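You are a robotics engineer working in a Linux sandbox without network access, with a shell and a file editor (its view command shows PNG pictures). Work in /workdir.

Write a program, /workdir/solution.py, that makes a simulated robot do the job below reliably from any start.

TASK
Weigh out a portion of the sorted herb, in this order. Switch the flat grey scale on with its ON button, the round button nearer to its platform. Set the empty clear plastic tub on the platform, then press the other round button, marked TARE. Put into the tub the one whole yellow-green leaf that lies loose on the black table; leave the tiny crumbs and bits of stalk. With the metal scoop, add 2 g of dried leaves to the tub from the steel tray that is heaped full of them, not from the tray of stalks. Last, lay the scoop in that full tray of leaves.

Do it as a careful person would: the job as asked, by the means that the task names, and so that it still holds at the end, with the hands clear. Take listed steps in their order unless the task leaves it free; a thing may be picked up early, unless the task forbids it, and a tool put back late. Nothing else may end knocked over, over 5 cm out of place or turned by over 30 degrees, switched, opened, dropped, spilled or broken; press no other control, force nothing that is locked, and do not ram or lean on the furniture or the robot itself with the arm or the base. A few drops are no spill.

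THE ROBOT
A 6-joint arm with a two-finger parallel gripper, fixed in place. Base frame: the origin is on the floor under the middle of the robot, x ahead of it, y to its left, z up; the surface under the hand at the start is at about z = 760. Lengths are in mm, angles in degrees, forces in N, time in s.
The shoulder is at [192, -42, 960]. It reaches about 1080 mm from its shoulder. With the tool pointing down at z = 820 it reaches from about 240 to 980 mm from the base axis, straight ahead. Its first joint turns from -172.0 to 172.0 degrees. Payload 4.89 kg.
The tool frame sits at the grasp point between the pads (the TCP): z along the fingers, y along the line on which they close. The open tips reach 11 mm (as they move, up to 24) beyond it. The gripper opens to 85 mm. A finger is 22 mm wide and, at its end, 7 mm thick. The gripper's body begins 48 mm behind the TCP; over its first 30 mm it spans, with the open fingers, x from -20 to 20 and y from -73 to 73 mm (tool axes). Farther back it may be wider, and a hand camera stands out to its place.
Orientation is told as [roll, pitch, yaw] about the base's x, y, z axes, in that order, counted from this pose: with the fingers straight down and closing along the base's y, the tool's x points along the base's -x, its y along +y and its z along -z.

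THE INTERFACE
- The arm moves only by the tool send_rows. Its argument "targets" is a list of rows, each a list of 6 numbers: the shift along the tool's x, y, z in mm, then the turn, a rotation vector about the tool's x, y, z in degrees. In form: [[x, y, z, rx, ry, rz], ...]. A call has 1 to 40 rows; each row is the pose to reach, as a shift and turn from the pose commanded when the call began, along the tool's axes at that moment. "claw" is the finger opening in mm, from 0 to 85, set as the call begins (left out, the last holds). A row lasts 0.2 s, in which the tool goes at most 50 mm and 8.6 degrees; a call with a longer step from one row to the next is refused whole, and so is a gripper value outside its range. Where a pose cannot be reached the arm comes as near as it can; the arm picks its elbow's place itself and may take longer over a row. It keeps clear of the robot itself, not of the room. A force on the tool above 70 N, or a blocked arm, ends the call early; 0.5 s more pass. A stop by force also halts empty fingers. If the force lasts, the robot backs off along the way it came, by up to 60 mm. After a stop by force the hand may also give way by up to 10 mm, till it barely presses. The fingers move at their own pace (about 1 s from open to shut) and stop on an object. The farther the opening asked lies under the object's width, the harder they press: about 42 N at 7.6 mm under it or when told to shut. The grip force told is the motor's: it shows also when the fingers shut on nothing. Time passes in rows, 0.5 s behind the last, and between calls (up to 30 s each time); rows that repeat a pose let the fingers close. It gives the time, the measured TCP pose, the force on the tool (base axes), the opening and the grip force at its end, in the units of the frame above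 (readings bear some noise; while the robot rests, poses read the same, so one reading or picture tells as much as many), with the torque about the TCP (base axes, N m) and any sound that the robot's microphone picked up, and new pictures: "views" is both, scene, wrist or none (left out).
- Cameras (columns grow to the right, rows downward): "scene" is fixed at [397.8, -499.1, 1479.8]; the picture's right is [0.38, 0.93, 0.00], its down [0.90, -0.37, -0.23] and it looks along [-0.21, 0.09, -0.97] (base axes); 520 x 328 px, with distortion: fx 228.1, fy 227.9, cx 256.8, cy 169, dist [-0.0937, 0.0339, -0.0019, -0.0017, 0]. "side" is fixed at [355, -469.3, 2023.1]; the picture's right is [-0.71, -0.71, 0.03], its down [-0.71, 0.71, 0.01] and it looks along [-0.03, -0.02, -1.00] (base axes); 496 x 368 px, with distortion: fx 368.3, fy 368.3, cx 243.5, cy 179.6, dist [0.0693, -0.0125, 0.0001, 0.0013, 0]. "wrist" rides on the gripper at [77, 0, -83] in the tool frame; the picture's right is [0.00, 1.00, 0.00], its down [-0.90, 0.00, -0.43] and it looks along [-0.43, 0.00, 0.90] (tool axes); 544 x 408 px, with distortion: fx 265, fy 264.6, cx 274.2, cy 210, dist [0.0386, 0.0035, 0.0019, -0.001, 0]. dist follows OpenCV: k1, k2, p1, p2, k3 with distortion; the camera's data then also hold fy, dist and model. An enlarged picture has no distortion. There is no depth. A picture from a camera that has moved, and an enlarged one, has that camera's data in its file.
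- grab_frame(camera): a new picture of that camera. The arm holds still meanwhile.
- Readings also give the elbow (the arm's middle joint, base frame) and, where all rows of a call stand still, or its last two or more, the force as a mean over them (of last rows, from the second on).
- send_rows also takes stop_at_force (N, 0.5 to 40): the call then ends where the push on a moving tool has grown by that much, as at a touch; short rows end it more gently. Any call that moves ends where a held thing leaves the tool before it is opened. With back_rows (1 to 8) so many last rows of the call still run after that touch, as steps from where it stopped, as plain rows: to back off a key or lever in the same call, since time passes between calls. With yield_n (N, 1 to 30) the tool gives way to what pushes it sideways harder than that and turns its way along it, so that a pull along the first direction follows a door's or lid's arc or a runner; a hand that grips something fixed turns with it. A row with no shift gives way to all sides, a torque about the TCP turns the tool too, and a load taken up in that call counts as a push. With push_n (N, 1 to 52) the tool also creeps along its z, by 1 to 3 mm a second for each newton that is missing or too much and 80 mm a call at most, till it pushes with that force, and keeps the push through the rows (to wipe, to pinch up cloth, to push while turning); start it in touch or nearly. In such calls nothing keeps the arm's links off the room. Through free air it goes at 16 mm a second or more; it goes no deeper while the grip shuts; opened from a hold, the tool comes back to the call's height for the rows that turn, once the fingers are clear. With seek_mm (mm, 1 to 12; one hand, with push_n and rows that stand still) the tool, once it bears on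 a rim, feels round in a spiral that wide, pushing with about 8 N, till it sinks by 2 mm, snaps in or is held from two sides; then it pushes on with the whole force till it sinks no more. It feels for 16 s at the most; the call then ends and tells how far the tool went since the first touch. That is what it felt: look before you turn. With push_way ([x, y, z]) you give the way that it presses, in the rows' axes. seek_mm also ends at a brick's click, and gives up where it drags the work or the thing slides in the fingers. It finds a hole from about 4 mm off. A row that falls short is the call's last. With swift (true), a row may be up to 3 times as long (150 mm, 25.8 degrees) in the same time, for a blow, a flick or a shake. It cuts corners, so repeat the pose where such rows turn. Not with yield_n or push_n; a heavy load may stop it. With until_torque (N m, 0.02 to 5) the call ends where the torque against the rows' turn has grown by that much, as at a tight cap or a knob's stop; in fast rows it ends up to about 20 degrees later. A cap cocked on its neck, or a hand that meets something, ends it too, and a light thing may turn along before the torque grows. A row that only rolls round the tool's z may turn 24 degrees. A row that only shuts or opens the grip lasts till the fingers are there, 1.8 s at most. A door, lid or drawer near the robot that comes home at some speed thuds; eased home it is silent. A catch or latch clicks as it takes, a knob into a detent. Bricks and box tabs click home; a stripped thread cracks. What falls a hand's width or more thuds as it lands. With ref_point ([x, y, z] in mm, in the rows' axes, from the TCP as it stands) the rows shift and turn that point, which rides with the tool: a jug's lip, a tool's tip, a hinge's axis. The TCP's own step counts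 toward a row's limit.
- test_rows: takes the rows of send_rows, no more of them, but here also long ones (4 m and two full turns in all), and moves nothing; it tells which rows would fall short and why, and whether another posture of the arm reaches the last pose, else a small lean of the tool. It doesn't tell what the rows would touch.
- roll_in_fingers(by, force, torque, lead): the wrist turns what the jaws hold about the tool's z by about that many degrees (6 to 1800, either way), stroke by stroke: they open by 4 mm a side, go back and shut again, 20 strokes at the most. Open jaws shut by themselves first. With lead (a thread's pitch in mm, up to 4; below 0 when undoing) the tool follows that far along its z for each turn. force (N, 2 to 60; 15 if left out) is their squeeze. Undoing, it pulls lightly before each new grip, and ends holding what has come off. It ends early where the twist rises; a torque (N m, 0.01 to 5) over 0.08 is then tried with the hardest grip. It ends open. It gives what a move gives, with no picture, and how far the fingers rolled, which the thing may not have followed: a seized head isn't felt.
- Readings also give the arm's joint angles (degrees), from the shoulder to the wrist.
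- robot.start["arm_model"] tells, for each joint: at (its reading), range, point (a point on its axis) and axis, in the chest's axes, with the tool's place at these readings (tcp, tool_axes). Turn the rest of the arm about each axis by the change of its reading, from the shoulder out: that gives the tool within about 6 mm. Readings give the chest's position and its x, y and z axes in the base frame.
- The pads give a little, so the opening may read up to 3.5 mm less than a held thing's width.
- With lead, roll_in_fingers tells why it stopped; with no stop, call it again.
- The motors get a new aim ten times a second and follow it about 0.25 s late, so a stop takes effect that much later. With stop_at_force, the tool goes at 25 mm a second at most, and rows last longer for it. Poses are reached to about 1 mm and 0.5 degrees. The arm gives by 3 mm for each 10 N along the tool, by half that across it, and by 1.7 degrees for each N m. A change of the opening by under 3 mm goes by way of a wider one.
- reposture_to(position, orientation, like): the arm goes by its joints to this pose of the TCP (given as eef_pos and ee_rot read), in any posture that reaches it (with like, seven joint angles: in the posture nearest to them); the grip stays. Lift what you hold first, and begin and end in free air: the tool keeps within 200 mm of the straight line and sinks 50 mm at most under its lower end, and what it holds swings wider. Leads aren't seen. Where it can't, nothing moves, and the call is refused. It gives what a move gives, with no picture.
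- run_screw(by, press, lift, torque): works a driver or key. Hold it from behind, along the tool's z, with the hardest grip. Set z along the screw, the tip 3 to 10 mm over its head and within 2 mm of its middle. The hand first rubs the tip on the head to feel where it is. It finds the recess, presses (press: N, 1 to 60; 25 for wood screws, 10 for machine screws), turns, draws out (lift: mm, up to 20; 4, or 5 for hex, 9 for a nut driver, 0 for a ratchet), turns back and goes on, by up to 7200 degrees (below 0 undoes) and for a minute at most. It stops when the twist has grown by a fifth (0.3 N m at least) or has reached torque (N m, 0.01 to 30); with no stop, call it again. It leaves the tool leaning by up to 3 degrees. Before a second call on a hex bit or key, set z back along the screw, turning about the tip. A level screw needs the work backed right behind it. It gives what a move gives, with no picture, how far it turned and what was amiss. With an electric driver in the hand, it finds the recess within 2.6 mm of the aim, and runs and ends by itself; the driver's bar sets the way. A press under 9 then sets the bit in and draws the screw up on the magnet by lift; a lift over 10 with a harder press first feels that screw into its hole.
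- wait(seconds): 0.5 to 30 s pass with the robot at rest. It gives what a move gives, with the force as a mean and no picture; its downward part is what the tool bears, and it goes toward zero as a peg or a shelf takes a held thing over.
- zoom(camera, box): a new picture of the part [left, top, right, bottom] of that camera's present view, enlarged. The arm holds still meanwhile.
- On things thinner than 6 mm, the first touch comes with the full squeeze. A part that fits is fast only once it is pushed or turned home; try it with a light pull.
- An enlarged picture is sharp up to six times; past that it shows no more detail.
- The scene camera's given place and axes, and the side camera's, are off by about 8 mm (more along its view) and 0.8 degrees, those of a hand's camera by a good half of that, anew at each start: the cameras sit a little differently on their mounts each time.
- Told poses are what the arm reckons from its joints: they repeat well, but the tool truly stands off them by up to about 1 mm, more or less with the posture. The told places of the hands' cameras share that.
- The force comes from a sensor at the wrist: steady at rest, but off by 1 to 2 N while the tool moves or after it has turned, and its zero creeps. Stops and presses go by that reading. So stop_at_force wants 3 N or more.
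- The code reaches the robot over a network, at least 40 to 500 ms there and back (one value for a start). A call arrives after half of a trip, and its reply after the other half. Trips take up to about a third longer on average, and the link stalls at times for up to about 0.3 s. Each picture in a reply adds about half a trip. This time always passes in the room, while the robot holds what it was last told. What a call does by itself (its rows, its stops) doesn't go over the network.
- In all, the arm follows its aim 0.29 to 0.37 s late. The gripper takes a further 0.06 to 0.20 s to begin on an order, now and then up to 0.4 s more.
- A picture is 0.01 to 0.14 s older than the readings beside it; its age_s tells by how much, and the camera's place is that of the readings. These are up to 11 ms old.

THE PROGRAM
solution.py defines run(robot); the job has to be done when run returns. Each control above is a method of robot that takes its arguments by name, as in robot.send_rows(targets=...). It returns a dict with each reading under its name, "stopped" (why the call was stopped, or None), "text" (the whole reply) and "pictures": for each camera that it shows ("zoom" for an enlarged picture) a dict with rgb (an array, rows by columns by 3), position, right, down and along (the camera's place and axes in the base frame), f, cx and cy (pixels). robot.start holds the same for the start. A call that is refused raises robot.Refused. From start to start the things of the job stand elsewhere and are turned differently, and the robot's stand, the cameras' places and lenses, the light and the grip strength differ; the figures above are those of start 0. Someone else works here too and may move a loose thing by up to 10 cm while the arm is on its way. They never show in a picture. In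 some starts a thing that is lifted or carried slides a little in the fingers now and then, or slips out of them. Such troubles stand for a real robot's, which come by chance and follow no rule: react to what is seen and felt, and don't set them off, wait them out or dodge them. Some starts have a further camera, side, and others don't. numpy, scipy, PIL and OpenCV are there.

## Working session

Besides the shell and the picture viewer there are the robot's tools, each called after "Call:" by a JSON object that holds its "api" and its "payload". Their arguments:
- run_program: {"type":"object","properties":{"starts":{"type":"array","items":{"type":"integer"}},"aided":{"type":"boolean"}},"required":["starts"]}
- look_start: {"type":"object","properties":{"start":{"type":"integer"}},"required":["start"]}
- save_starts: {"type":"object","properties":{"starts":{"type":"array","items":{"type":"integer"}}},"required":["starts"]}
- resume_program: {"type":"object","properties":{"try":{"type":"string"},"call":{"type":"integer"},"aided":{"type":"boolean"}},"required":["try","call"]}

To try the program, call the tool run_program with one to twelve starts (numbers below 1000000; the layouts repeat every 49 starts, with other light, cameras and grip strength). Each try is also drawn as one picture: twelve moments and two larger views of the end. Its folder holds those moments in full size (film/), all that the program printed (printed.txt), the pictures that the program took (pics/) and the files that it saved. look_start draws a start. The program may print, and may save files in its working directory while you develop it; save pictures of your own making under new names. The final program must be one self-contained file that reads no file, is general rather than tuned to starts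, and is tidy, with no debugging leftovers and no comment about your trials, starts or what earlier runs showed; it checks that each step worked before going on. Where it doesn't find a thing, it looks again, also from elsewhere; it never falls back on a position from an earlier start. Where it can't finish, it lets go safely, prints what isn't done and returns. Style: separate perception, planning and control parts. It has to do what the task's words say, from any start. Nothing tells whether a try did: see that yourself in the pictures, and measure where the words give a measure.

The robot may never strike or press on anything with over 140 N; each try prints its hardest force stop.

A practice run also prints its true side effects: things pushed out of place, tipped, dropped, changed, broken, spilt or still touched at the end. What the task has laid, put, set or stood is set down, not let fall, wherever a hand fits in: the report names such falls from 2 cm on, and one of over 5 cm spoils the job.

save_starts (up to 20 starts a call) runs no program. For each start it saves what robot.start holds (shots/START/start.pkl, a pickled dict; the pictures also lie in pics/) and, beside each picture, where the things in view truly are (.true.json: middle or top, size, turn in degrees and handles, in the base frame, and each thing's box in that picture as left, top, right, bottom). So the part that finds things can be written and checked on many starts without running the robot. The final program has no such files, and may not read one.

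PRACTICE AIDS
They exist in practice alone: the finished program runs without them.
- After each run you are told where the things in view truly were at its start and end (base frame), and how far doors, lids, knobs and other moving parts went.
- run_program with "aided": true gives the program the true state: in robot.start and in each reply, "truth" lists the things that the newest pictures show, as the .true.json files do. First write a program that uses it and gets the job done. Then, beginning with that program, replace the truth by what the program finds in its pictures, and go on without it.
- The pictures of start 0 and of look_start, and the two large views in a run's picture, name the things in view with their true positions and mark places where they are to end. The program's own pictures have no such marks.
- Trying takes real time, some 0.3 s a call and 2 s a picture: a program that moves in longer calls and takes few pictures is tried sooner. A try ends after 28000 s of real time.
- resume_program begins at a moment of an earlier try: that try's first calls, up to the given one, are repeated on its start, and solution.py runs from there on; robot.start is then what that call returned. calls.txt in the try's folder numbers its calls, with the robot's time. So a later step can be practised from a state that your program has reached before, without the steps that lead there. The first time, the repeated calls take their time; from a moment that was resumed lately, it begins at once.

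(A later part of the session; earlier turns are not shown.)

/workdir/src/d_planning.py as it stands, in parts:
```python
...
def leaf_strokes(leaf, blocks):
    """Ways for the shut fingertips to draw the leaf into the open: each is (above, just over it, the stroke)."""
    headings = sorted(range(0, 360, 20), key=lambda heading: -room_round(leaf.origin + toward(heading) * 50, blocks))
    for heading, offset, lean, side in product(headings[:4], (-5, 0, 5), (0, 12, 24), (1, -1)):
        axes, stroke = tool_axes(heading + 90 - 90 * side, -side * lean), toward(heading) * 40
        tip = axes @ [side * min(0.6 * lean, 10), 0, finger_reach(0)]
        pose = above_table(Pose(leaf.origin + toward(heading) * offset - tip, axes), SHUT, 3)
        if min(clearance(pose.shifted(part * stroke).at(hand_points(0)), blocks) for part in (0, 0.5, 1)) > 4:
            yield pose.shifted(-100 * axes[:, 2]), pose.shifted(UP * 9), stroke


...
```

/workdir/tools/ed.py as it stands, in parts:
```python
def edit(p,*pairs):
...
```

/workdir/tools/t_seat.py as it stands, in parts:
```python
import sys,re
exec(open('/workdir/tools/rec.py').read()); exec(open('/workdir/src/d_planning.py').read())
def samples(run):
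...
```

```bash
cd /workdir && cat src/a_geometry.py src/e_control.py src/g_run.py
```

```text
"""Weighs out 2 g of dried herb: scale on, tub on it, tare, one leaf, scooped leaves, scoop into the tray.

Lengths are in mm, angles in degrees, forces in N and masses in g, all in the robot's base frame.
"""
from contextlib import suppress
from dataclasses import dataclass, replace
from itertools import product
from typing import NamedTuple

import cv2
import numpy as np
from scipy import fft
from scipy.optimize import least_squares
from scipy.spatial.transform import Rotation

# ======================================================================================================
# Geometry
# ======================================================================================================

TABLE_Z = 760.0
UP = np.array([0.0, 0.0, 1.0])
TOOL_DOWN = np.diag([-1.0, 1.0, -1.0])
LENS_IN_TOOL = np.array([77.0, 0.0, -83.0])


def turn(axes, degrees):
    return Rotation.from_euler(axes, degrees, degrees=True).as_matrix()


def angle_between(axes, other):
    return float(np.degrees(np.arccos(np.clip((np.trace(axes.T @ other) - 1) / 2, -1, 1))))


def wrap(angle, period=360.0):
    return (angle + period / 2) % period - period / 2


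def toward(heading):
    return np.array([np.cos(np.radians(heading)), np.sin(np.radians(heading)), 0.0])


def heading_of(vector):
    return float(np.degrees(np.arctan2(vector[1], vector[0])))


def tool_axes(heading, lean=0.0, roll=0.0):
    """Tool pointing down with its camera side toward `heading`; `lean` swings the fingertips that way."""
    return turn("z", heading + 180) @ TOOL_DOWN @ turn("y", lean) @ turn("x", roll)


def finger_reach(opening):
    """How far the fingertips stand out beyond the grasp point."""
    return 25 - 13 * (opening / 85) ** 2


class Pose(NamedTuple):
    position: np.ndarray
    axes: np.ndarray

    def at(self, local):
        return np.asarray(local, float) @ self.axes.T + self.position

    def __matmul__(self, inner):
        return Pose(self.at(inner.position), self.axes @ inner.axes)

    @property
    def inverse(self):
        return Pose(-self.position @ self.axes, self.axes.T)

    def shifted(self, offset):
        return Pose(self.position + offset, self.axes)


def pose_of(reply):
    return Pose(np.array(reply["eef_pos"], float), turn("xyz", reply["ee_rot"]) @ TOOL_DOWN)


@dataclass
class Place:
    """Where a thing lies, and how well it matched its model there."""
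    x: float
    y: float
    z: float = TABLE_Z
    yaw: float = 0.0
    pitch: float = 0.0
    roll: float = 0.0
    score: float = 0.0

    @classmethod
    def of(cls, pose):
        return cls(*pose.position, *Rotation.from_matrix(pose.axes).as_euler("ZYX", degrees=True))

    @property
    def origin(self):
        return np.array([self.x, self.y, self.z])

    @property
    def pose(self):
        return Pose(self.origin, turn("ZYX", [self.yaw, self.pitch, self.roll]))

    def at(self, local):
        return self.pose.at(local)

    def local(self, point):
        return self.pose.inverse.at(point)

    def distance(self, other):
        return float(np.hypot(self.x - other.x, self.y - other.y))

    def turned_like(self, other):
        """The same place of a thing that looks alike from both ends, with the yaw nearer to the other's."""
        if abs(wrap(self.yaw - other.yaw)) <= 90:
            return self
        return replace(self, yaw=wrap(self.yaw + 180), pitch=-self.pitch, roll=-self.roll)


# ======================================================================================================
# Control
# ======================================================================================================

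class StepFailed(Exception):
    """A step of the job could not be brought to its end."""


class Mishap(Exception):
    """A try at a step went wrong; the step may be tried again."""


class FellShort(Mishap):
    """The arm could not reach a pose."""


class Arm:
    """Moves the tool between poses in the base frame and keeps track of the commanded pose."""

    MAX_ROWS = 40

    def __init__(self, robot):
        self.robot = robot
        self.reply = robot.start
        self.pose = pose_of(robot.start)
        self.holding = False

    @property
    def width(self):
        return self.reply["width"]

    def _rows(self, poses):
        relative = [self.pose.inverse @ pose for pose in poses]
        return np.array([np.r_[step.position, Rotation.from_matrix(step.axes).as_rotvec(degrees=True)]
                         for step in relative])

    def can_follow(self, poses):
        """The test takes a row's turn as it is written, so turns are counted on past half a circle."""
        rows, last = self._rows(poses), np.zeros(3)
        for row in rows:
            axis = row[3:] / max(np.linalg.norm(row[3:]), 1e-9)
            row[3:] += 360 * axis * np.round((last - row[3:]) @ axis / 360)
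            last = row[3:]
        try:
            return "would fall short" not in self.robot.test_rows(targets=rows.tolist())["text"]
        except self.robot.Refused:
            return False

    def way_round(self, goal, *onward):
        """Whether the arm must turn the long way round to a pose and go on from there; None if it cannot."""
        for long_way in (False, True) if abs(twist_between(self.pose, goal)) > 10 else (False,):
            if self.can_follow(sketch(self.pose, goal, long_way) + list(onward)):
                return long_way
        return None

    def follow(self, poses, views=None, **options):
        """Runs through the poses. Returns False if a touch that was asked for ends the way early."""
        for first in range(0, len(poses), self.MAX_ROWS):
            batch = poses[first:first + self.MAX_ROWS]
            if views and first + self.MAX_ROWS >= len(poses):
                options["views"] = views
            begin, self.reply = self.pose, self.robot.send_rows(targets=self._rows(batch).tolist(), **options)
            self.pose = pose_of(self.reply)
            why = self.reply["stopped"]
            if why and "left the tool" in why:
                self.lose_hold()
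            if why and "stop_at_force" in options:
                if "row's line" in why:
                    self.pose = self._nearest_on([begin] + batch)
                return False
            if why:
                raise Mishap(why)
            if "out of reach" in self.reply["text"]:
                raise FellShort("a pose was out of reach")
            astray = (np.linalg.norm(self.pose.position - batch[-1].position) > 2
                      or angle_between(self.pose.axes, batch[-1].axes) > 1)
            if not astray or np.linalg.norm(self.reply["wrist_force"]) > 4:
                self.pose = batch[-1]
        return True

    def lose_hold(self):
        self.holding = False
        raise Mishap("what the fingers held slipped out of them")

    def _nearest_on(self, path):
        nearest = []
        for begin, end in zip(path, path[1:]):
            step = end.position - begin.position
            part = np.clip((self.pose.position - begin.position) @ step / max(step @ step, 1e-9), 0, 1)
            nearest.append(Pose(begin.position + step * part, end.axes))
        return min(nearest, key=lambda pose: np.linalg.norm(pose.position - self.pose.position))

    def move(self, *goals, speed=45.0, spin=8.0, **options):
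        poses = [self.pose]
        for goal in goals:
            poses += glide(poses[-1], goal, speed, spin)
        return self.follow(poses[1:], **options)

    def travel(self, goal, *onward, **options):
        """Goes through free air to a pose from which `onward` can follow; returns False if there is no way."""
        begin, long_way = self.pose, self.way_round(goal, *onward)
        try:
            return long_way is not None and self.follow(glide(begin, goal, long_way=long_way), **options)
        except FellShort:
            self.follow(glide(self.pose, begin, long_way=long_way and self.way_round(begin)))
            return False

    def shift(self, offset, **options):
        return self.move(self.pose.shifted(offset), **options)

    def rise_to(self, height, **options):
        if self.pose.position[2] < height:
            self.shift(UP * (height - self.pose.position[2]), **options)

    def rise_clear(self, height, goal):
        """Rises; where the robot's own frame is in the way, the hand first swings on toward a goal."""
        swing = wrap(heading_of(goal) - heading_of(self.pose.position))
        for angle in np.copysign(np.arange(0, 41, 8), swing):
            swung = Pose(turn("z", angle) @ self.pose.position, self.pose.axes)
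            raised = swung.shifted(UP * max(height - swung.position[2], 0))
            if self.can_follow([swung, raised]):
                return self.move(swung, raised)
        return False

    def touch(self, offset, force, speed=2.0):
        """Moves slowly by at most `offset`; returns whether the tool met something."""
        return not self.shift(offset, speed=speed, stop_at_force=force)

    def wipe(self, offset, force):
        """Presses down on what the tool touches, and slides on with that force."""
        poses = [self.pose] * 4 + glide(self.pose, self.pose.shifted(offset), 6)
        self.follow(poses, push_n=force, push_way=(-UP @ self.pose.axes).tolist())

    def grip(self, opening):
        self.follow([self.pose] * 2, claw=opening)
        return self.width

    def pause(self, seconds):
        self.reply = self.robot.wait(seconds=seconds)


class Eye:
    """The camera on the hand."""

    def __init__(self, arm):
        self.arm = arm
        self.mount = np.zeros(6)

    def _view(self, picture):
        return View(picture, pose_of(self.arm.reply), self.arm.width, self.mount)

    def view(self):
        """The picture that came with the last move, or else a new one."""
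        picture = self.arm.reply["pictures"].get("wrist")
        return self._view(picture) if picture else self.fresh_view()

    def fresh_view(self):
        return self._view(self.arm.robot.grab_frame(camera="wrist")["pictures"]["wrist"])

    def enlarged(self, view, point, half):
        """A new, enlarged picture of what lies within `half` mm of a point in the present view."""
        middle, extent = view.project(point), np.array([4 / 3, 1]) * half / view.mm_per_pixel(point)
        box = np.r_[np.clip(middle - extent, 0, view.size - 40), np.clip(middle + extent, 40, view.size)]
        return self._view(self.arm.robot.zoom(camera="wrist", box=[int(edge) for edge in box])["pictures"]["zoom"])

    def look_at(self, point, heading, distance, **options):
        """Brings the camera over a point and returns the view; None if the arm gets nowhere near."""
        self.arm.rise_to(TABLE_Z + 130)
        for pose in viewpoints(point, heading, distance):
            if self.arm.travel(pose, views="wrist", **options):
                return self.view()
        return None


def run(robot):
    job = Job(robot)
    for number, (_, step) in enumerate(job.steps):
        try:
            step()
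        except (StepFailed, Mishap, robot.Refused) as trouble:
            print(f"Stopped: {trouble}. Not done: {'; '.join(name for name, _ in job.steps[number:])}.")
            try:
                job.let_go()
            except (Mishap, robot.Refused) as further:
                print(f"The hand could not be taken clear: {further}.")
            return
    print("Done: the leaf and 2 g of dried leaves are in the tub, and the scoop lies in the tray.")
```

```bash
cd /workdir && cat src/b_vision.py; cat build.sh; cat tools/t_cal2.py
```

```text
# ======================================================================================================
# Perception: cameras and outline matching
# ======================================================================================================

class View:
    """One picture and the camera that took it. `tool` and `opening` are given for the hand's camera."""

    def __init__(self, picture, tool=None, opening=85.0, mount=np.zeros(6)):
        self.rgb = np.ascontiguousarray(picture["rgb"], np.uint8)
        self.size = np.array(self.rgb.shape[1::-1])
        self.focal = np.array([picture["f"], picture.get("fy", picture["f"])], float)
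        self.middle = np.array([picture["cx"], picture["cy"]], float)
        self.dist = np.array(picture.get("dist", np.zeros(5)), float)
        self.told_origin = np.array(picture["position"], float)
        self.told_axes = Rotation.from_matrix(
            np.column_stack([picture["right"], picture["down"], picture["along"]])).as_matrix()
        self.tool = tool
        self.remount(mount)
        self.blur = max(1.0, self.focal[0] / 700)
        self.shade = cv2.GaussianBlur(np.log(self.rgb.mean(axis=2, dtype=np.float32) + 25), (0, 0), 0.6 * self.blur)
        self.clear = np.ones(self.shade.shape, np.uint8)
        if tool is not None:
            for part in finger_hulls(opening):
                self.hide(tool.at(part))

    def remount(self, mount):
        """Corrects the told camera by a shift (mm) and a turn (degrees) along its own axes."""
        self.origin = self.told_origin + self.told_axes @ mount[:3]
        self.axes = self.told_axes @ cv2.Rodrigues(np.radians(mount[3:]))[0]

    def hide(self, points):
        """Leaves out the part of the picture that a convex body covers."""
        corners = np.clip(self.project(points), -3000, 3000).astype(np.int32)
        cv2.fillConvexPoly(self.clear, cv2.convexHull(corners), 0)

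    def dim_plants(self, grey):
        """Makes leaves look as dark as the table, so that steel stands out against them."""
        red, green, blue = np.moveaxis(cv2.medianBlur(self.rgb, 3) / np.float32(grey), -1, 0)
        steel = (blue - 2 * (np.minimum(red, green) - blue).clip(0)).clip(0) * np.float32(grey[2])
        self.shade = cv2.GaussianBlur(np.log(steel + 40), (0, 0), 0.6 * self.blur)
        return self

    def project(self, points):
        local = (np.asarray(points, float) - self.origin) @ self.axes
        flat = local[..., :2] / np.maximum(local[..., 2:], 1e-3)
        if self.dist.any():
            x, y = flat[..., 0], flat[..., 1]
            square = np.minimum(x * x + y * y, 2.5)
            k1, k2, p1, p2, _ = self.dist
            radial = 1 + k1 * square + k2 * square ** 2
            x, y = np.clip(x, -2, 2), np.clip(y, -2, 2)
            flat = flat * radial[..., None] + np.stack([2 * p1 * x * y + p2 * (square + 2 * x * x),
                                                        p1 * (square + 2 * y * y) + 2 * p2 * x * y], -1)
        return self.middle + self.focal * flat

    def sample(self, image, pixels, blend=cv2.INTER_LINEAR):
        grid = np.atleast_2d(np.clip(pixels, -1e4, 1e4)).astype(np.float32)
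        found = cv2.remap(image, grid.reshape(-1, grid.shape[-2], 2), None, blend, borderMode=cv2.BORDER_REPLICATE)
        return found.reshape(np.shape(pixels)[:-1] + image.shape[2:])

    def shows(self, pixels):
        inside = np.all((pixels > 2) & (pixels < self.size - 3), axis=-1)
        return inside & (self.sample(self.clear, pixels, cv2.INTER_NEAREST) > 0)

    def on_table(self):
        """The spot of the table that lies in the middle of the picture's free part."""
        ray = self.axes @ [0, 0 if self.tool is None else -0.2, 1]
        return Place(*(self.origin + ray * (TABLE_Z - self.origin[2]) / min(ray[2], -0.3))[:2])

    def mm_per_pixel(self, point):
        return float(np.linalg.norm(point - self.origin) / self.focal[0])

    def flatten(self, image, points):
        """The image at a grid of points in space, and where that is in sight."""
        pixels = self.project(points)
        step = np.linalg.norm(points[0, 1] - points[0, 0]) / self.mm_per_pixel(points.mean(axis=(0, 1)))
        if step > 1.3:
            image = cv2.GaussianBlur(image, (0, 0), 0.4 * step)
        return self.sample(image, pixels), self.shows(pixels)


def box_corners(x, y, z):
    return np.array(np.meshgrid(x, y, z), float).reshape(3, -1).T


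def finger_hulls(opening):
    """Convex bodies in the tool frame that hold the two fingers and their links."""
    half, tip = opening / 2, finger_reach(opening)
    for side in (-1, 1):
        yield np.vstack([box_corners((-12, 13), (side * (half - 2), side * (half + 11)), (tip,)),
                         box_corners((-12, 13), (side * (half - 2), side * (half + 18)), (tip - 22, tip - 45))])
        yield np.vstack([box_corners((-14, 14), (side * half, side * (half + 32)), (tip - 42,)),
                         box_corners((-18, 18), (side * (half - 15), side * 70), (-62,))])


def grid_on(place, x, y, step, height):
    """Points on a level plane of a thing's own frame; rows run along its y, columns along its x."""
    xs, ys = np.meshgrid(np.arange(x[0], x[1] + step / 2, step), np.arange(y[0], y[1] + step / 2, step))
    return place.at(np.stack([xs, ys, np.full_like(xs, height)], -1))


@dataclass
class Outline:
    """Points on a thing's edges, the outward direction at each, and which side is brighter (0: either)."""
    points: np.ndarray
    outward: np.ndarray
    along: np.ndarray
    inner_brighter: np.ndarray

    @classmethod
    def through(cls, corners, inner_brighter=0, spacing=4.0):
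        """An open line through the corners, which has the inside on its left as seen from above."""
        corners = np.asarray(corners, float)
        way = np.r_[0, np.cumsum(np.linalg.norm(np.diff(corners, axis=0), axis=1))]
        ends = np.linspace(0, way[-1], max(2, int(round(way[-1] / spacing)) + 1))
        line = np.column_stack([np.interp(ends, way, column) for column in corners.T])
        along = np.diff(line, axis=0)
        along /= np.linalg.norm(along, axis=1, keepdims=True)
        return cls((line[1:] + line[:-1]) / 2, np.cross(along, UP), along, np.full(len(along), float(inner_brighter)))

    @classmethod
    def rounded(cls, x, y, radius, height, inner_brighter=0, spacing=4.0):
        corners = []
        for quarter, (cx, cy) in enumerate([(x[1] - radius, y[1] - radius), (x[0] + radius, y[1] - radius),
                                            (x[0] + radius, y[0] + radius), (x[1] - radius, y[0] + radius)]):
            corners += [[cx, cy, height] + radius * toward(90 * quarter + angle) for angle in range(0, 91, 10)]
        return cls.through(corners + corners[:1], inner_brighter, spacing)

    def __add__(self, other):
        return Outline(*(np.concatenate(pair) for pair in zip(vars(self).values(), vars(other).values())))

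    def part(self, chosen):
        return Outline(*(values[chosen] for values in vars(self).values()))

    def placed(self, pose):
        return Outline(pose.at(self.points), self.outward @ pose.axes.T, self.along @ pose.axes.T, self.inner_brighter)


def edge_field(view, points):
    """Per grid point: the direction of the edge there and its doubled angle, both fading for weak edges."""
    shade, seen = view.flatten(view.shade, points)
    gx, gy = (cv2.Sobel(shade, cv2.CV_32F, *order, scale=0.125) for order in ((1, 0), (0, 1)))
    size = np.sqrt(gx * gx + gy * gy + 0.03 ** 2)
    seen = cv2.erode(seen.astype(np.uint8), np.ones((3, 3), np.uint8))
    gx, gy = gx / size * seen, gy / size * seen
    return np.dstack([gx, gy, gx * gx - gy * gy, 2 * gx * gy])


def search(views, outline, near, reach, headings, step, count):
    """The places within `reach` of `near`, and as high and tilted, where an outline best matches the views."""
    outline = outline.placed(replace(near, x=0, y=0, z=0, yaw=0).pose)
    levels = np.round(outline.points[:, 2] / 15)
    radius = int(np.linalg.norm(outline.points[:, :2], axis=1).max() / step) + 2
    cells = int(reach / step)
    side = cv2.getOptimalDFTSize(2 * (cells + radius) + 1)
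    span = np.array([-cells - radius, side - 1 - cells - radius]) * step
    spectra = {}
    for level in np.unique(levels):
        points = grid_on(Place(*near.origin), span, span, step, outline.points[levels == level, 2].mean())
        spectra[level] = fft.rfft2(np.mean([edge_field(view, points) for view in views], axis=0), axes=(0, 1))
    best = np.full((2 * cells + 1,) * 2, -np.inf)
    best_heading = np.zeros_like(best)
    for heading in headings:
        turned, total = outline.placed(Pose(np.zeros(3), turn("z", heading))), 0
        nx, ny = (turned.outward[:, :2] / np.linalg.norm(turned.outward[:, :2], axis=1, keepdims=True)).T
        either = turned.inner_brighter == 0
        weights = np.column_stack([-nx * turned.inner_brighter, -ny * turned.inner_brighter,
                                   (nx * nx - ny * ny) * either, 2 * nx * ny * either])
        column, row = np.round(turned.points[:, :2] / step).astype(int).T + radius
        for level, spectrum in spectra.items():
            stencil, chosen = np.zeros((side, side, 4), np.float32), levels == level
            np.add.at(stencil, (row[chosen], column[chosen]), weights[chosen])
            total = total + (spectrum * fft.rfft2(stencil, axes=(0, 1)).conj()).sum(axis=2)
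        match = fft.irfft2(total, (side, side))[:len(best), :len(best)] / len(levels)
        best_heading[match > best] = heading
        best = np.maximum(best, match)
    places = []
    for _ in range(count):
        row, column = np.unravel_index(np.argmax(best), best.shape)
        places.append(replace(near, x=near.x + (column - cells) * step, y=near.y + (row - cells) * step,
                              yaw=best_heading[row, column]))
        cv2.circle(best, (int(column), int(row)), int(20 / step), -1.0, -1)
    return places


def nearest_edges(view, outline, reach):
    """For each outline point in sight: the nearest fitting edge, its normal in the picture and its strength."""
    pixels = view.project(outline.points)
    along = view.project(outline.points + outline.along) - pixels
    along /= np.linalg.norm(along, axis=1, keepdims=True) + 1e-9
    normals = along[:, ::-1] * [1, -1]
    outward = np.sum((view.project(outline.points + outline.outward) - pixels) * normals, axis=1)
    normals *= np.where(outward < 0, -1, 1)[:, None]
    unit = view.blur
    reach = max(reach / view.mm_per_pixel(outline.points.mean(axis=0)), 1.2 * unit)
    offsets = np.arange(-np.ceil(2 * reach / unit) - 2, np.ceil(2 * reach / unit) + 3) * unit / 2
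    line = pixels[:, None] + offsets[:, None] * normals[:, None]
    strips = [view.sample(view.shade, line + side * unit * along[:, None]) for side in (-1.5, 0, 1.5)]
    profile = np.mean(strips, axis=0)
    fall = profile[:, :-2] - profile[:, 2:]
    slant = np.abs(strips[0] - strips[2])[:, 1:-1] / 3
    fall = np.where(outline.inner_brighter[:, None] == 0, np.abs(fall), fall * outline.inner_brighter[:, None])
    before, peak, after = fall[:, :-2], fall[:, 1:-1], fall[:, 2:]
    strength = np.clip(peak - slant[:, 1:-1], 0, None) * (peak >= before) * (peak >= after)
    strength /= strength + 0.02
    best = np.argmax(strength * np.exp(-0.5 * (offsets[2:-2] / reach) ** 2), axis=1)
    pick = np.arange(len(best)), best
    nudge = (after - before)[pick] / (2 * (2 * peak - before - after)[pick] + 1e-9)
    found = offsets[2:-2][best] + np.clip(nudge, -0.5, 0.5) * unit / 2
    seen = view.shows(pixels) & view.shows(line[:, 0]) & view.shows(line[:, -1])
    return pixels + found[:, None] * normals, normals, strength[pick] * seen, seen


def fit(views, shape, guess, slack, reaches=(8, 5, 3, 2, 1.5)):
    """Adjusts numbers until the outline shape(numbers) lies on the views' edges; `slack` is their leeway."""
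    guess, numbers = np.array(guess, float), np.array(guess, float)
    for reach in reaches:
        outline = shape(numbers)
        edges = [nearest_edges(view, outline, reach) for view in views]
        softness = [max(0.35 * reach / view.mm_per_pixel(outline.points.mean(axis=0)), 0.5 * view.blur)
                    for view in views]
        strength = np.concatenate([edge[2] for edge in edges])

        def misses(trial):
            points = shape(trial).points
            return np.concatenate([np.sum((view.project(points) - edge[0]) * edge[1], axis=1) / soft
                                   for view, edge, soft in zip(views, edges, softness)])

        miss = misses(numbers)
        slopes = np.column_stack([(misses(numbers + 0.01 * step) - miss) / 0.01 for step in np.diag(slack)])
        drift, change = (numbers - guess) / slack, np.zeros(len(guess))
        for _ in range(4):
            weights = 0.2 * strength / (1 + (miss + slopes @ change) ** 2)
            change = -np.linalg.solve(slopes.T @ (slopes * weights[:, None]) + np.eye(len(guess)),
                                      slopes.T @ (weights * miss) + drift)
        numbers = numbers + change * slack
    shape(numbers)
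    return numbers


def agreement(views, outline):
    """How well an outline lies on the views' edges, from 0 to 1; less where under half of it is in sight."""
    total = shown = 0.0
    for view in views:
        edges, _, strength, seen = nearest_edges(view, outline, 1.5)
        miss = np.linalg.norm(edges - view.project(outline.points), axis=1)
        leeway = max(0.8 * view.blur, 1.0 / view.mm_per_pixel(outline.points.mean(axis=0)))
        total += np.sum(strength * np.exp(-0.5 * (miss / leeway) ** 2))
        shown += seen.sum()
    return float(total / max(shown, 0.5 * len(outline.points)))


def refine(views, outline, place, reaches=(8, 5, 3, 2, 1.5), **leeway):
    """Fits a thing's x, y and yaw to the views, and also its z, pitch or roll where they are given leeway."""
    leeway = dict(x=10.0, y=10.0, yaw=8.0) | leeway

    def moved(numbers):
        return replace(place, **dict(zip(leeway, map(float, numbers))))

    found = moved(fit(views, lambda numbers: outline.placed(moved(numbers).pose),
                      [getattr(place, name) for name in leeway], np.array(list(leeway.values())), reaches))
    return replace(found, score=agreement(views, outline.placed(found.pose)))


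def best_first(places):
    return sorted(places, key=lambda place: -place.score)


def locate(views, outline, near, reach, headings, step=3.0, count=4, **leeway):
    """Searches for an outline and refines the best matches."""
    rough = search(views, outline, near, reach, headings, step, count)
    return best_first(refine(views, outline, place, **leeway) for place in rough)
#!/bin/sh
cd /workdir; cat src/*.py $(for f in "$@"; do echo dev/$f.py; done) > solution.py; python3 -m py_compile solution.py && wc -l solution.py
__name__='x'
exec(open('/workdir/tools/t_cal.py').read())
for run in sys.argv[1:]:
    L=open(f'{run}/log.txt').read(); m=re.search(r'calibrate = \[(\[.*?\]),P\((-?\d+),(-?\d+),0 y(-?\d+).*',L)
    if not m: continue
    ps=sorted(glob.glob(f'{run}/pics/*_wrist.png'))[1:8]
    n=int(re.search(r' p(\d+)   calibrate',L)[1]); ps=sorted(glob.glob(f'{run}/pics/*_wrist.png'))[n-4:n+1]
    views=[load(p) for p in ps]; sc=Place(float(m[2])+8,float(m[3])-8,yaw=float(m[4])); S=[];V=[]; t=time.time()
    for v in views:
        f=find_scale(v,sc,130,z=10)
        if f: sc=f; S.append(f); V.append(v)
    mt,s=calibrate(V,S); print(run[5:],len(V),np.round([f.score for f in S],2),mt.round(1),f'{s.x:.1f} {s.y:.1f} {s.yaw:.1f} {s.score:.2f} | was',m[0][12:],f'{time.time()-t:.1f}s')
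```

```bash
cd /workdir && cat src/c_things.py; ls runs | tail -40
```

```text
# ======================================================================================================
# Perception: the things of the job
# ======================================================================================================

# The scale's frame: origin on the table under the middle of the platform, x away from the display.
PLATFORM_HEIGHT = 21.0
ON_BUTTON, TARE_BUTTON = np.array([-98.0, -15.0, 19.0]), np.array([-119.0, -15.0, 19.0])
DISPLAY_MIDDLE = np.array([-108.0, 35.0, 18.0])
DISPLAY = (Outline.rounded((-126.2, -89.7), (-3.3, 74.2), 1, 18.2, -1, spacing=3)
           + Outline.rounded((-122.7, -93.4), (1.2, 69.5), 1, 18.3, 1, spacing=3)
           + Outline.rounded((-141.7, -84.7), (-41.7, 77.7), 1, 18, spacing=3))
SCALE = (DISPLAY + Outline.rounded((-148.3, 85), (-82.7, 82.7), 12, 16.3)
         + Outline.rounded((-77.2, 76), (-73.8, 73.8), 13, PLATFORM_HEIGHT))

# The tub's frame has y along its length, a tray's frame has x along its length.
TUB_HALF, TUB_HEIGHT = np.array([73.6, 93.6]), 44.7
TUB = (Outline.rounded((-73.6, 73.6), (-93.6, 93.6), 24, TUB_HEIGHT, 1)
       + Outline.rounded((-69.3, 69.3), (-89.2, 89.2), 20, TUB_HEIGHT, -1)
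       + Outline.rounded((-57.9, 57.9), (-77.7, 77.7), 14, 1.2, -1, spacing=6)
       + Outline.rounded((-54, 54), (-73.8, 73.8), 12, 1.2, 1, spacing=6))
TRAY = (Outline.rounded((-160, 160), (-113, 113), 32, 44, 1, spacing=6)
        + Outline.rounded((-147, 147), (-100, 100), 20, 44, 0, spacing=6))

# The scoop's frame: origin in the middle of the back plate's top edge, x toward the lip, z out of the bowl.
SCOOP_LIP = np.array([102.0, 0.0, -19.7])
SCOOP_NECK = np.array([-30.0, 0.0, -5.7])
SCOOP_DEPTH, RESTING_ROLL = 27.5, 12.8
SCOOP_RIM = np.array([[0, -30, 0]] + [[59.5 + 42.5 * np.cos(a) ** 0.72, 30 * np.sin(a), -19.7 * np.cos(a) ** 0.86]
                                      for a in np.radians(np.linspace(-89.9, 89.9, 25))] + [[0, 30, 0]])
HANDLE_SIDE = np.array([[-4, 6.5, -5.7], [-16, 6, -5.7], [-30, 7.5, -5.7], [-44, 10, -5.7], [-54, 10.3, -5.7],
                        [-62, 7.5, -5.7], [-66, 2.5, -5.7]])
SCOOP_POINTS = np.vstack([SCOOP_RIM, HANDLE_SIDE - [0, 0, 11],
                          box_corners(range(0, 81, 10), (-10, 0, 10), (1 - SCOOP_DEPTH,))])
RIM = Outline.through(SCOOP_RIM, spacing=3)
HANDLE = Outline.through(np.vstack([HANDLE_SIDE, HANDLE_SIDE[::-1] * [1, -1, 1]]))
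BOWL = RIM + Outline.through([[0, 30, 0], [0, -30, 0]], spacing=2.5)
SCOOP = BOWL + HANDLE
UPTURNED_SCOOP = RIM + HANDLE + Outline.through(
    [[0, 30 * np.cos(a), -SCOOP_DEPTH * np.sin(a)] for a in np.radians(range(15, 166, 15))], spacing=3)
SCOOP_ON_TABLE = replace(SCOOP, inner_brighter=np.ones(len(SCOOP.points)))

LEAF_LENGTH, LEAF_WIDTH = 44.0, 26.0


def accepted(places, least):
    places = best_first(places)
    return places[0] if places and places[0].score >= least else None


def find_scale(view, near, reach, **leeway):
    return accepted(locate([view], SCALE, near, reach, range(0, 360, 6), step=5, count=3, **leeway), 0.42)


def find_display(view, scale):
    """The scale's place as its display alone shows it, within a few mm of the known one."""
    rough, = search([view], DISPLAY, scale, 9, [scale.yaw], 1.0, 1)
    return accepted([refine([view], DISPLAY, place, (3, 2, 1.5)) for place in (rough, scale)], 0.5)


def display_in_place(view, scale):
    seen = find_display(view, scale)
    return bool(seen) and np.linalg.norm(seen.at(DISPLAY_MIDDLE) - scale.at(DISPLAY_MIDDLE)) < 5


def calibrate(views, sightings):
    """The hand camera's true seat on its mount and the scale's place, from where each view shows the scale."""
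    def shape(numbers):
        for view in views:
            view.remount(numbers[3:])
        return SCALE.placed(Place(numbers[0], numbers[1], yaw=numbers[2]).pose)

    def misses(numbers):
        points = shape(numbers).points[::40]
        return np.concatenate([(view.project(points) - seen).ravel() for view, seen in zip(views, pixels)]
                              + [3 * (numbers - guess) / slack])

    pixels = [view.project(seen.at(SCALE.points[::40])) for view, seen in zip(views, sightings)]
    guess = np.r_[sightings[0].x, sightings[0].y, sightings[0].yaw, np.zeros(6)]
    slack = np.array([15, 15, 3, 4, 4, 7, 0.5, 0.5, 0.5])
    numbers = fit(views, shape, least_squares(misses, guess, loss="soft_l1").x, slack, (5, 3, 2, 1.5, 1.5))
    poorest = min(agreement([view], shape(numbers)) for view in views)
    return numbers[3:], Place(numbers[0], numbers[1], yaw=numbers[2], score=poorest)


def find_tub(view, near, reach):
    """The tub, standing on the table, on the platform or aslant between the two."""
    level = [place for height in (0, PLATFORM_HEIGHT)
             for place in locate([view], TUB, Place(near.x, near.y, TABLE_Z + height), reach, range(0, 180, 5))]
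    best = best_first(level)[0]
    aslant = [refine([view], TUB, replace(best, z=TABLE_Z + 14, pitch=pitch, roll=roll), z=8, pitch=6, roll=6)
              for pitch, roll in ((0, 0), (11, 0), (-11, 0), (0, 10), (0, -10))]
    tub = accepted([best] + [replace(place, score=place.score - 0.08) for place in aslant], 0.48)
    return tub and tub.turned_like(near)


def find_scoop(view, near, reach, taken):
    """The scoop, lying on its bowl on the table; `taken` tells the spots where other things stand."""
    near = Place(near.x, near.y, TABLE_Z + SCOOP_DEPTH)
    rough = search([view], SCOOP_ON_TABLE, near, reach, range(0, 360, 6), 3, 6)
    return accepted([refine([view], SCOOP_ON_TABLE, replace(place, roll=roll), roll=6.0) for place in rough
                     if not taken(place.at([30, 0, 0])) for roll in (RESTING_ROLL, -RESTING_ROLL)], 0.48)


def agreement_by_parts(views, outline, pose, least):
    """Scores all parts of the scoop's outline together, so that two straight edges do not pass for a scoop."""
    x, y, _ = outline.points.T
    side, handle = (x > 1) & (x < 70), x < -1
    parts = (x >= 70, np.abs(x) <= 1, side & (y > 0), side & (y < 0), handle & (y > 0), handle & (y <= 0))
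    scores = np.array([agreement(views, outline.part(part).placed(pose)) for part in parts if part.any()])
    return float(np.exp(np.log(scores + least).mean()) - least)


def is_upturned(scoop):
    return abs(wrap(scoop.roll)) > 90


def scoop_outline(scoop):
    return UPTURNED_SCOOP if is_upturned(scoop) else SCOOP


def fit_scoop(views, guess):
    place = refine(views, scoop_outline(guess), guess, z=12, pitch=12, roll=15)
    sunk = place.at(SCOOP_POINTS)[:, 2].min() < TABLE_Z - 7
    return replace(place, score=0.0 if sunk else agreement_by_parts(views, scoop_outline(guess), place.pose, 0.05))


def find_fallen_scoop(views, near, reach):
    """The likeliest pose of the scoop, also on other things or upside down, from views from several sides."""
    def both_ways_up(places):
        return [fit_scoop(views, replace(place, roll=roll)) for place in places for roll in (0, 180)]

    levels = ((8, 3), (28, 3), (48, 3), (68, 3), (45, 22), (62, 22), (80, 22), (30, -15), (50, -15))
    fits = both_ways_up([near] + [
        place for (height, pitch), outline in product(levels, (SCOOP, SCOOP_ON_TABLE))
        for place in search(views, outline, Place(near.x, near.y, TABLE_Z + height, pitch=pitch), reach,
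                            range(0, 360, 6), 3, 2)])
    best = best_first(fits)[0]
    fits += both_ways_up(Place(*best.at([along, 0, 0]) + UP * up, best.yaw, best.pitch + tilt)
                         for along, up, tilt in product((-6, 6), (-7, 7), (-7, 7)))
    return accepted(fits, 0.36)


def lies_flat(scoop):
    """Whether the scoop rests on its bowl on the bare table."""
    return abs(scoop.z - TABLE_Z - SCOOP_DEPTH) < 6 and abs(scoop.pitch) < 7 and abs(wrap(scoop.roll)) < 26


def scoop_in_hand(view, hold):
    """The scoop's pose in the tool frame, where it may have slid from `hold`; None if it is not made out.

    A tilt looks much like a slide along the scoop's length, so it is taken only where it matches clearly better.
    """
    def slid(numbers):
        return Pose(hold.axes @ numbers[:3], cv2.Rodrigues(hold.axes @ np.radians(numbers[3:]))[0]) @ hold

    def shape(numbers):
        return BOWL.placed(view.tool @ slid(numbers))

    fits = []
    for ahead, down, tilt in product(range(-5, 31, 5), (0, 5), (0, 10, -10, -20)):
        slack = np.array([4, 1.5, 2, 6, 3 if tilt else 0.3, 2])
        found = slid(fit([view], shape, [ahead, 0, -down, 0, tilt, 0], slack, (4, 2.5, 1.5, 1)))
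        fits.append((agreement_by_parts([view], BOWL, view.tool @ found, 0.15) - 0.04 * bool(tilt), found))
    score, found = max(fits, key=lambda entry: entry[0])
    return found if score > 0.35 else None


def platform_colour(views, scale):
    """The grey of the scale's platform, against which other colours are judged."""
    points = grid_on(scale, (-55, 55), (-55, 55), 5, PLATFORM_HEIGHT)
    colours = [np.median(view.sample(view.rgb, view.project(points)), axis=(0, 1)) for view in views]
    return sorted(colours, key=sum)[(len(colours) - 1) // 2]


def plant_mask(rgb, grey, least=0.2, greenest=-0.1):
    """Where a picture is yellow-green to tan."""
    red, green, blue = np.moveaxis(rgb.astype(np.float32) / grey.astype(np.float32), -1, 0)
    lesser, redness = np.minimum(red, green), np.log((red + 0.05) / (green + 0.05))
    return ((lesser - blue) / (lesser + 0.1) > least) & (redness > greenest) & (redness < 0.45)


def find_leaf(view, near, reach, grey):
    """The whole leaf that lies by itself; its yaw runs along its length."""
    step = float(np.clip(view.mm_per_pixel(near.origin), 0.8, 1.5))
    points = grid_on(Place(*near.origin), (-reach, reach), (-reach, reach), step, 4)
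    rgb, seen = view.flatten(view.rgb, points)
    mask = (plant_mask(rgb, grey, 0.24, greenest=-0.3) & seen).astype(np.uint8)
    solid = cv2.morphologyEx(mask, cv2.MORPH_OPEN, cv2.getStructuringElement(cv2.MORPH_ELLIPSE, (5, 5)))
    count, labels, stats, _ = cv2.connectedComponentsWithStats(solid)
    leaves = []
    for label in range(1, count):
        if not 350 < stats[label, cv2.CC_STAT_AREA] * step ** 2 < 1100:
            continue
        blob = points[labels == label][:, :2]
        spread, ways = np.linalg.eigh(np.cov(blob.T))
        width, length = 4 * np.sqrt(spread)
        leaf = Place(*blob.mean(axis=0), near.z, heading_of(ways[:, 1]))
        ring = view.project(leaf.at([toward(a) * [32, 25, 0] + UP * 4 for a in range(0, 360, 10)]))
        crowded = np.mean(plant_mask(view.sample(view.rgb, ring), grey, 0.24))
        leaf.score = float(np.exp(-((length - 38) / 9) ** 2 - ((width - 23) / 7) ** 2 - (crowded / 0.25) ** 2))
        leaves.append(leaf.turned_like(near))
    return accepted(leaves, 0.55)


def find_trays(view, grey):
    """The steel trays in a view, fullest first; a tray's score is the share of its floor under herb."""
    trays = []
    for tray in locate([view], TRAY, view.on_table(), 400, range(0, 180, 4), step=4, count=6):
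        if tray.score > 0.45 and all(tray.distance(other) > 200 for other in trays):
            rgb, seen = view.flatten(view.rgb, grid_on(tray, (-120, 120), (-75, 75), 4, 22))
            trays.append(replace(tray, score=(plant_mask(rgb, grey) & seen).sum() / max(seen.sum(), seen.size / 2)))
    return best_first(trays)


def has_moved(view, outline, place):
    """Whether an outline matches clearly better some way off its known place."""
    stayed = refine([view], outline, place, (4, 3, 2, 1.5), x=3, y=3, yaw=2)
    other = locate([view], outline, place, 130, place.yaw + np.arange(-30, 31, 5), count=2)[0]
    return other.distance(place) > 12 and other.score > stayed.score + 0.08


def herb_in_tub(view, tub, grey):
    """The points of the tub's floor that lie under leaves, one for each square mm."""
    points = grid_on(tub, (-62, 62), (-82, 82), 1.0, 5)
    rgb, seen = view.flatten(view.rgb, points)
    return points[plant_mask(rgb, grey) & seen]


def load_mask(views, hold, grey):
    """Leaves on the held scoop: they keep their place in pictures between which the hand has moved."""
    first = views[0]
    margin = np.vstack([SCOOP_RIM, SCOOP_RIM[1:-1] * [1.2, 1.5, 1], SCOOP_RIM[1:-1] * [1.2, 1.5, 0]])
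    region = np.zeros(first.shade.shape, np.uint8)
    cv2.fillConvexPoly(region, cv2.convexHull(first.project((first.tool @ hold).at(margin)).astype(np.int32)), 1)
    mask = region > 0
    for view in views:
        mask &= plant_mask(cv2.GaussianBlur(view.rgb, (0, 0), 0.8), grey, 0.22)
    for view in views[1:]:
        change = first.shade - view.shade
        change -= cv2.GaussianBlur(change, (0, 0), 3)
        detail = first.shade + view.shade
        detail -= cv2.GaussianBlur(detail, (0, 0), 3)
        mask &= cv2.GaussianBlur(change ** 2, (0, 0), 2.5) < 0.2 * cv2.GaussianBlur(detail ** 2, (0, 0), 2.5)
    return cv2.morphologyEx(mask.astype(np.uint8), cv2.MORPH_OPEN, np.ones((2, 2), np.uint8))


def load_area(views, hold, grey):
    """The area, in square mm, of the leaves that the held scoop carries."""
    bowl = (views[0].tool @ hold).at([60, 0, -15])
    depth = (bowl - views[0].origin) @ views[0].axes[:, 2]
    return float(load_mask(views, hold, grey).sum() * (depth / views[0].focal[0]) ** 2)


DIGIT_ROWS = """
    ...+++... ...+##... ...+++... ..++#++.. .....++.. .+######. ...+#++.. .###++++. ..++#++.. ..+###+..
    ..#####.. ..+###... .+#####+. .+#####+. ....+##.. .###++++. ..#####+. .#######. .+##+###. .###+##+.
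    .+#+.+#+. .#####... .##...##. .##...##. ...+###.. .##...... .+#+.+##. ......##. .##...##. .##...##.
    .##...##. .#+.##... ......##. ......##. ...#++#.. .##...... .##...... .....+#+. .##...##. +##...+#.
    .##...##. ....##... ......##. .....+##. ..+#.+#.. .##+##+.. +##.+++.. .....##.. .+#+.+##. +##...+#+
    .##...##. ....##... .....##+. ...+##+.. .+#..+#.. .#######. +######+. ....+#... ..#####.. .##+.+##.
    .##...##. ....##... ....##+.. ...+###+. .#+..+#.. .++...##+ +##+.+##. ....##... .+#+++#+. .+#####+.
    .##...##. ....##... ...##.... ......##. +#+..##+. ......+#+ +##...##+ ...+#+... +##...##+ ..+++.++.
    .##...##. ....##... ..##..... .+....##+ +#######+ ......+#+ .##...##+ ...##.... +#+...+#+ ......#+.
    .+#+.+#+. ....##... .##+..... +##...##+ .....##+. +##...##+ .##+..##. ..+##.... +##...##+ .##..+#+.
    ..#####.. .#######+ +#######. .#######. .....+#+. .#######. .+#####+. ..+#+.... .###+###. .+#####+.
    ...+++... .#######+ .+++++++. ..+###+.. ......+.. ..+###+.. ...+#++.. ..+++.... ..++#++.. ..+###+..
"""
DIGITS = [cv2.resize(np.float32([[".+#".index(dot) for dot in row] for row in DIGIT_ROWS.split()[digit::10]]),
                     None, fx=4, fy=4, interpolation=cv2.INTER_LINEAR) for digit in range(10)]
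BLANK = "blank"


def read_display(view, scale):
    """The grams on the scale's display, BLANK if it is switched off, None if it cannot be read."""
    scale = find_display(view, scale)
    if scale is None:
        return None
    step, pitch = 0.4, 14.2
    across, down = np.meshgrid(np.arange(69, 2, -step), np.arange(-93.4, -122, -step))
    points = scale.at(np.stack([down, across, np.full_like(down, 18.3)], -1))
    shade, seen = view.flatten(view.shade, points)
    if not seen.all():
        return None
    ink = cv2.morphologyEx(shade, cv2.MORPH_BLACKHAT, cv2.getStructuringElement(cv2.MORPH_ELLIPSE, (19, 19)))
    readings = []
    for count in (1, 2):
        number, worst = 0, 1.0
        for place in range(count):
            column = int(round((69 - 46.8 + (place - (count - 1) / 2) * pitch) / step))
            cell = ink[1:60, column - 23:column + 23]
            matches = [cv2.matchTemplate(cell, digit, cv2.TM_CCOEFF_NORMED).max() for digit in DIGITS]
            number, worst = 10 * number + int(np.argmax(matches)), min(worst, max(matches))
        readings.append((worst, number))
    match, number = max(readings)
    if match > 0.78:
        return number
    glare = np.mean(view.flatten(view.rgb, points)[0].min(axis=2) > 235)
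    return BLANK if np.percentile(ink[8:52, 45:150], 90) < 0.05 and glare < 0.05 else None
041_start26
041_start29
041_start35
041_start9
042_start0
042_start21
042_start26
042_start29
042_start35
042_start9
043_start0
044_start0
045_start0
046_start14
046_start21
046_start22
046_start26
046_start29
046_start3
046_start31
046_start33
046_start5
046_start9
047_start50
047_start51
047_start53
047_start55
047_start57
047_start59
047_start60
047_start62
047_start65
047_start66
047_start68
047_start69
048_start55
049_start65
050_start65
051_start65
052_start65
```

```bash
cd /workdir && cat > /tmp/e1.py <<'EOF'
exec(open('/workdir/tools/ed.py').read())
edit('c_things.py',("slack, (5, 3, 2, 1.5, 1.5))","slack, (8, 5, 3, 2, 1.5, 1.5))"))
edit('d_planning.py',("product(headings[:4], (-5, 0, 5), (0, 12, 24), (1, -1))","product(headings[:4], (-5, 0, 5, 10), (0, 12, 24, 32), (1, -1))"),
 ("for part in (0, 0.5, 1)) > 4:","for part in (0, 0.5, 1)) > 2:"))
EOF
python3 /tmp/e1.py; ./build.sh; head -30 tools/t_cal.py; timeout 500 python3 tools/t_cal2.py runs/046_* runs/047_*
```

```text
1953 solution.py
import sys,json,glob,os,re,time
exec(open('/workdir/tools/load.py').read()) if False else None
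exec(''.join(open(f).read() for f in sorted(glob.glob('/workdir/src/*.py'))))
from PIL import Image
def load(p):
    j=json.load(open(p[:-4]+'.json')); j['rgb']=np.array(Image.open(p).convert('RGB'))
    ax=np.column_stack([j['right'],j['down'],j['along']]); c=np.array([[0,1,0],[-.9,0,-.43],[-.43,0,.9]]).T
    R=Rotation.from_matrix(ax@np.linalg.inv(c)).as_matrix(); tool=Pose(np.array(j['position'])-R@LENS_IN_TOOL,R)
    return View(j,tool,85)
if __name__=='__main__':
    run=sys.argv[1]; ps=sorted(glob.glob(f'runs/{run}/pics/*_wrist.png'))[2:7]; views=[load(p) for p in ps]
    sc=Place(*map(float,sys.argv[2:4]),yaw=float(sys.argv[4]))
    for p,v in zip(ps,views):
        f=find_scale(v,sc,130); print(p[-14:],f, refine([v],SCALE,f,z=10) if f else None)
    print(calibrate(views,f))
046_start14 5 [0.85 0.85 0.84 0.86 0.82] [ 3.7  3.9 -4.4  0.1  0.3  0.5] 304.6 -586.9 314.5 0.82 | was [[3.7, 3.9, -4.4, 0.1, 0.3, 0.5],P(305,-587,0 y315 p0 r0 s0.82)] 0.5s
046_start21 5 [0.73 0.75 0.76 0.79 0.77] [ 0.1  2.8 -0.2  0.2 -0.1 -0.5] 270.6 -624.5 315.6 0.72 | was [[0.1, 2.8, -0.2, 0.2, -0.1, -0.5],P(271,-624,0 y316 p0 r0 s0.72)] 0.5s
046_start22 5 [0.84 0.79 0.84 0.85 0.81] [-3.7 -1.5 -4.6  0.5 -0.2  0. ] 632.2 -250.8 0.4 0.80 | was [[-3.6, -1.5, -4.6, 0.5, -0.2, 0.0],P(632,-251,0 y0 p0 r0 s0.80)] 0.5s
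046_start26 5 [0.83 0.85 0.84 0.85 0.83] [  3.3   4.  -11.3   0.3   0.7  -0.5] 306.1 -587.1 315.7 0.66 | was [[0.0, 3.8, -11.2, 0.3, 1.1, -0.0],P(306,-587,0 y315 p0 r0 s0.80)] 0.5s
046_start29 5 [0.86 0.83 0.85 0.85 0.81] [-4.8  0.7  5.  -0.2 -0.   0.6] 270.0 -552.7 314.6 0.80 | was [[-4.8, 0.7, 5.0, -0.2, -0.0, 0.5],P(270,-553,0 y315 p0 r0 s0.80)] 0.5s
046_start3 5 [0.82 0.81 0.84 0.83 0.81] [-3.8 -0.9  1.2 -0.1  0.3  0.1] 305.1 -587.8 314.2 0.79 | was [[-3.8, -0.9, 1.2, -0.1, 0.3, 0.1],P(305,-588,0 y314 p0 r0 s0.79)] 0.5s
046_start31 5 [0.82 0.82 0.84 0.84 0.79] [ 0.   2.9 -0.7  0.2  0.1 -0. ] 303.9 -659.2 314.9 0.75 | was [[0.0, 2.8, -0.7, 0.2, 0.1, -0.0],P(304,-659,0 y315 p0 r0 s0.75)] 0.5s
046_start33 5 [0.85 0.83 0.84 0.84 0.8 ] [ 2.2 -3.6 -1.2 -0.1 -0.5  0.6] 268.6 -623.8 314.1 0.82 | was [[2.2, -3.6, -1.2, -0.0, -0.5, 0.6],P(269,-624,0 y314 p0 r0 s0.82)] 0.5s
046_start5 5 [0.83 0.82 0.82 0.84 0.82] [ 2.2  2.3 -7.5  0.3  0.6 -0.1] 582.8 -250.8 -0.0 0.82 | was [[2.2, 2.3, -7.5, 0.3, 0.6, -0.0],P(583,-251,0 y-0 p0 r0 s0.82)] 0.5s
046_start9 5 [0.8  0.81 0.82 0.84 0.8 ] [-2.   2.4 -5.9 -0.1 -0.2  0.6] 269.0 -624.8 314.4 0.80 | was [[-2.0, 2.4, -5.9, -0.1, -0.2, 0.6],P(269,-625,0 y314 p0 r0 s0.79)] 0.5s
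047_start50 5 [0.82 0.76 0.81 0.84 0.82] [-1.4 -0.4 -2.8  0.1  0.2 -0.3] 581.1 -299.7 0.7 0.75 | was [[-1.4, -0.4, -2.8, 0.1, 0.2, -0.3],P(581,-300,0 y1 p0 r0 s0.75)] 0.5s
047_start51 5 [0.84 0.82 0.84 0.84 0.78] [ 1.9  1.5  7.3  0.3 -0.2 -0.3] 306.3 -658.7 315.0 0.79 | was [[1.9, 1.5, 7.3, 0.3, -0.2, -0.3],P(306,-659,0 y315 p0 r0 s0.79)] 0.5s
047_start53 5 [0.76 0.78 0.79 0.79 0.73] [ 4.7  1.6  4.8  0.1 -0.5 -0.2] 683.5 -249.3 0.5 0.76 | was [[4.6, 1.6, 4.8, 0.1, -0.5, -0.2],P(684,-249,0 y0 p0 r0 s0.76)] 0.5s
047_start57 5 [0.76 0.79 0.78 0.78 0.78] [-2.3  1.3  8.6 -0.   1.  -0.5] 631.3 -301.3 0.9 0.74 | was [[-2.2, 1.3, 8.6, -0.0, 1.0, -0.4],P(631,-301,0 y1 p0 r0 s0.74)] 0.6s
047_start59 5 [0.86 0.84 0.84 0.85 0.81] [ 1.8 -1.  -8.1 -0.2 -0.3 -0.1] 683.8 -299.6 0.3 0.83 | was [[1.8, -0.9, -8.1, -0.2, -0.3, -0.1],P(684,-300,0 y0 p0 r0 s0.83)] 0.5s
047_start60 5 [0.86 0.84 0.86 0.84 0.83] [-1.4 -4.3  3.5 -0.1  0.8 -0.7] 305.6 -587.1 315.8 0.79 | was [[-1.4, -4.3, 3.5, -0.1, 0.8, -0.7],P(306,-587,0 y316 p0 r0 s0.80)] 0.5s
047_start62 5 [0.84 0.79 0.86 0.85 0.83] [-8.3  2.6  0.4  0.3 -0.1  0.1] 632.4 -299.1 -0.5 0.79 | was [[-8.3, 2.6, 0.4, 0.3, -0.1, 0.0],P(632,-299,0 y-1 p0 r0 s0.79)] 0.5s
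047_start65 5 [0.84 0.84 0.85 0.84 0.82] [ 2.1 -2.7  6.2  0.3  0.4 -0.6] 581.9 -200.2 0.2 0.82 | was [[2.1, -2.7, 6.2, 0.3, 0.4, -0.6],P(582,-200,0 y0 p0 r0 s0.82)] 0.6s
047_start66 5 [0.74 0.77 0.78 0.79 0.77] [ 4.   0.6  0.2  0.   0.1 -0. ] 269.6 -694.7 314.9 0.72 | was [[4.0, 0.6, 0.2, 0.0, 0.1, -0.0],P(270,-695,0 y315 p0 r0 s0.72)] 0.5s
047_start68 5 [0.83 0.83 0.84 0.85 0.82] [-0.1  1.  -1.2  0.   0.5  0.2] 632.1 -249.4 0.1 0.82 | was [[-0.1, 1.0, -1.2, 0.0, 0.5, 0.3],P(632,-249,0 y0 p0 r0 s0.82)] 0.5s
047_start69 5 [0.78 0.73 0.8  0.8  0.78] [ -4.1 -10.2  -9.8  -0.4  -0.5  -0.3] 630.9 -300.6 0.1 0.74 | was [[-0.6, -6.1, -9.0, -0.3, -0.4, -0.3],P(635,-304,0 y0 p0 r0 s0.28)] 0.5s
```

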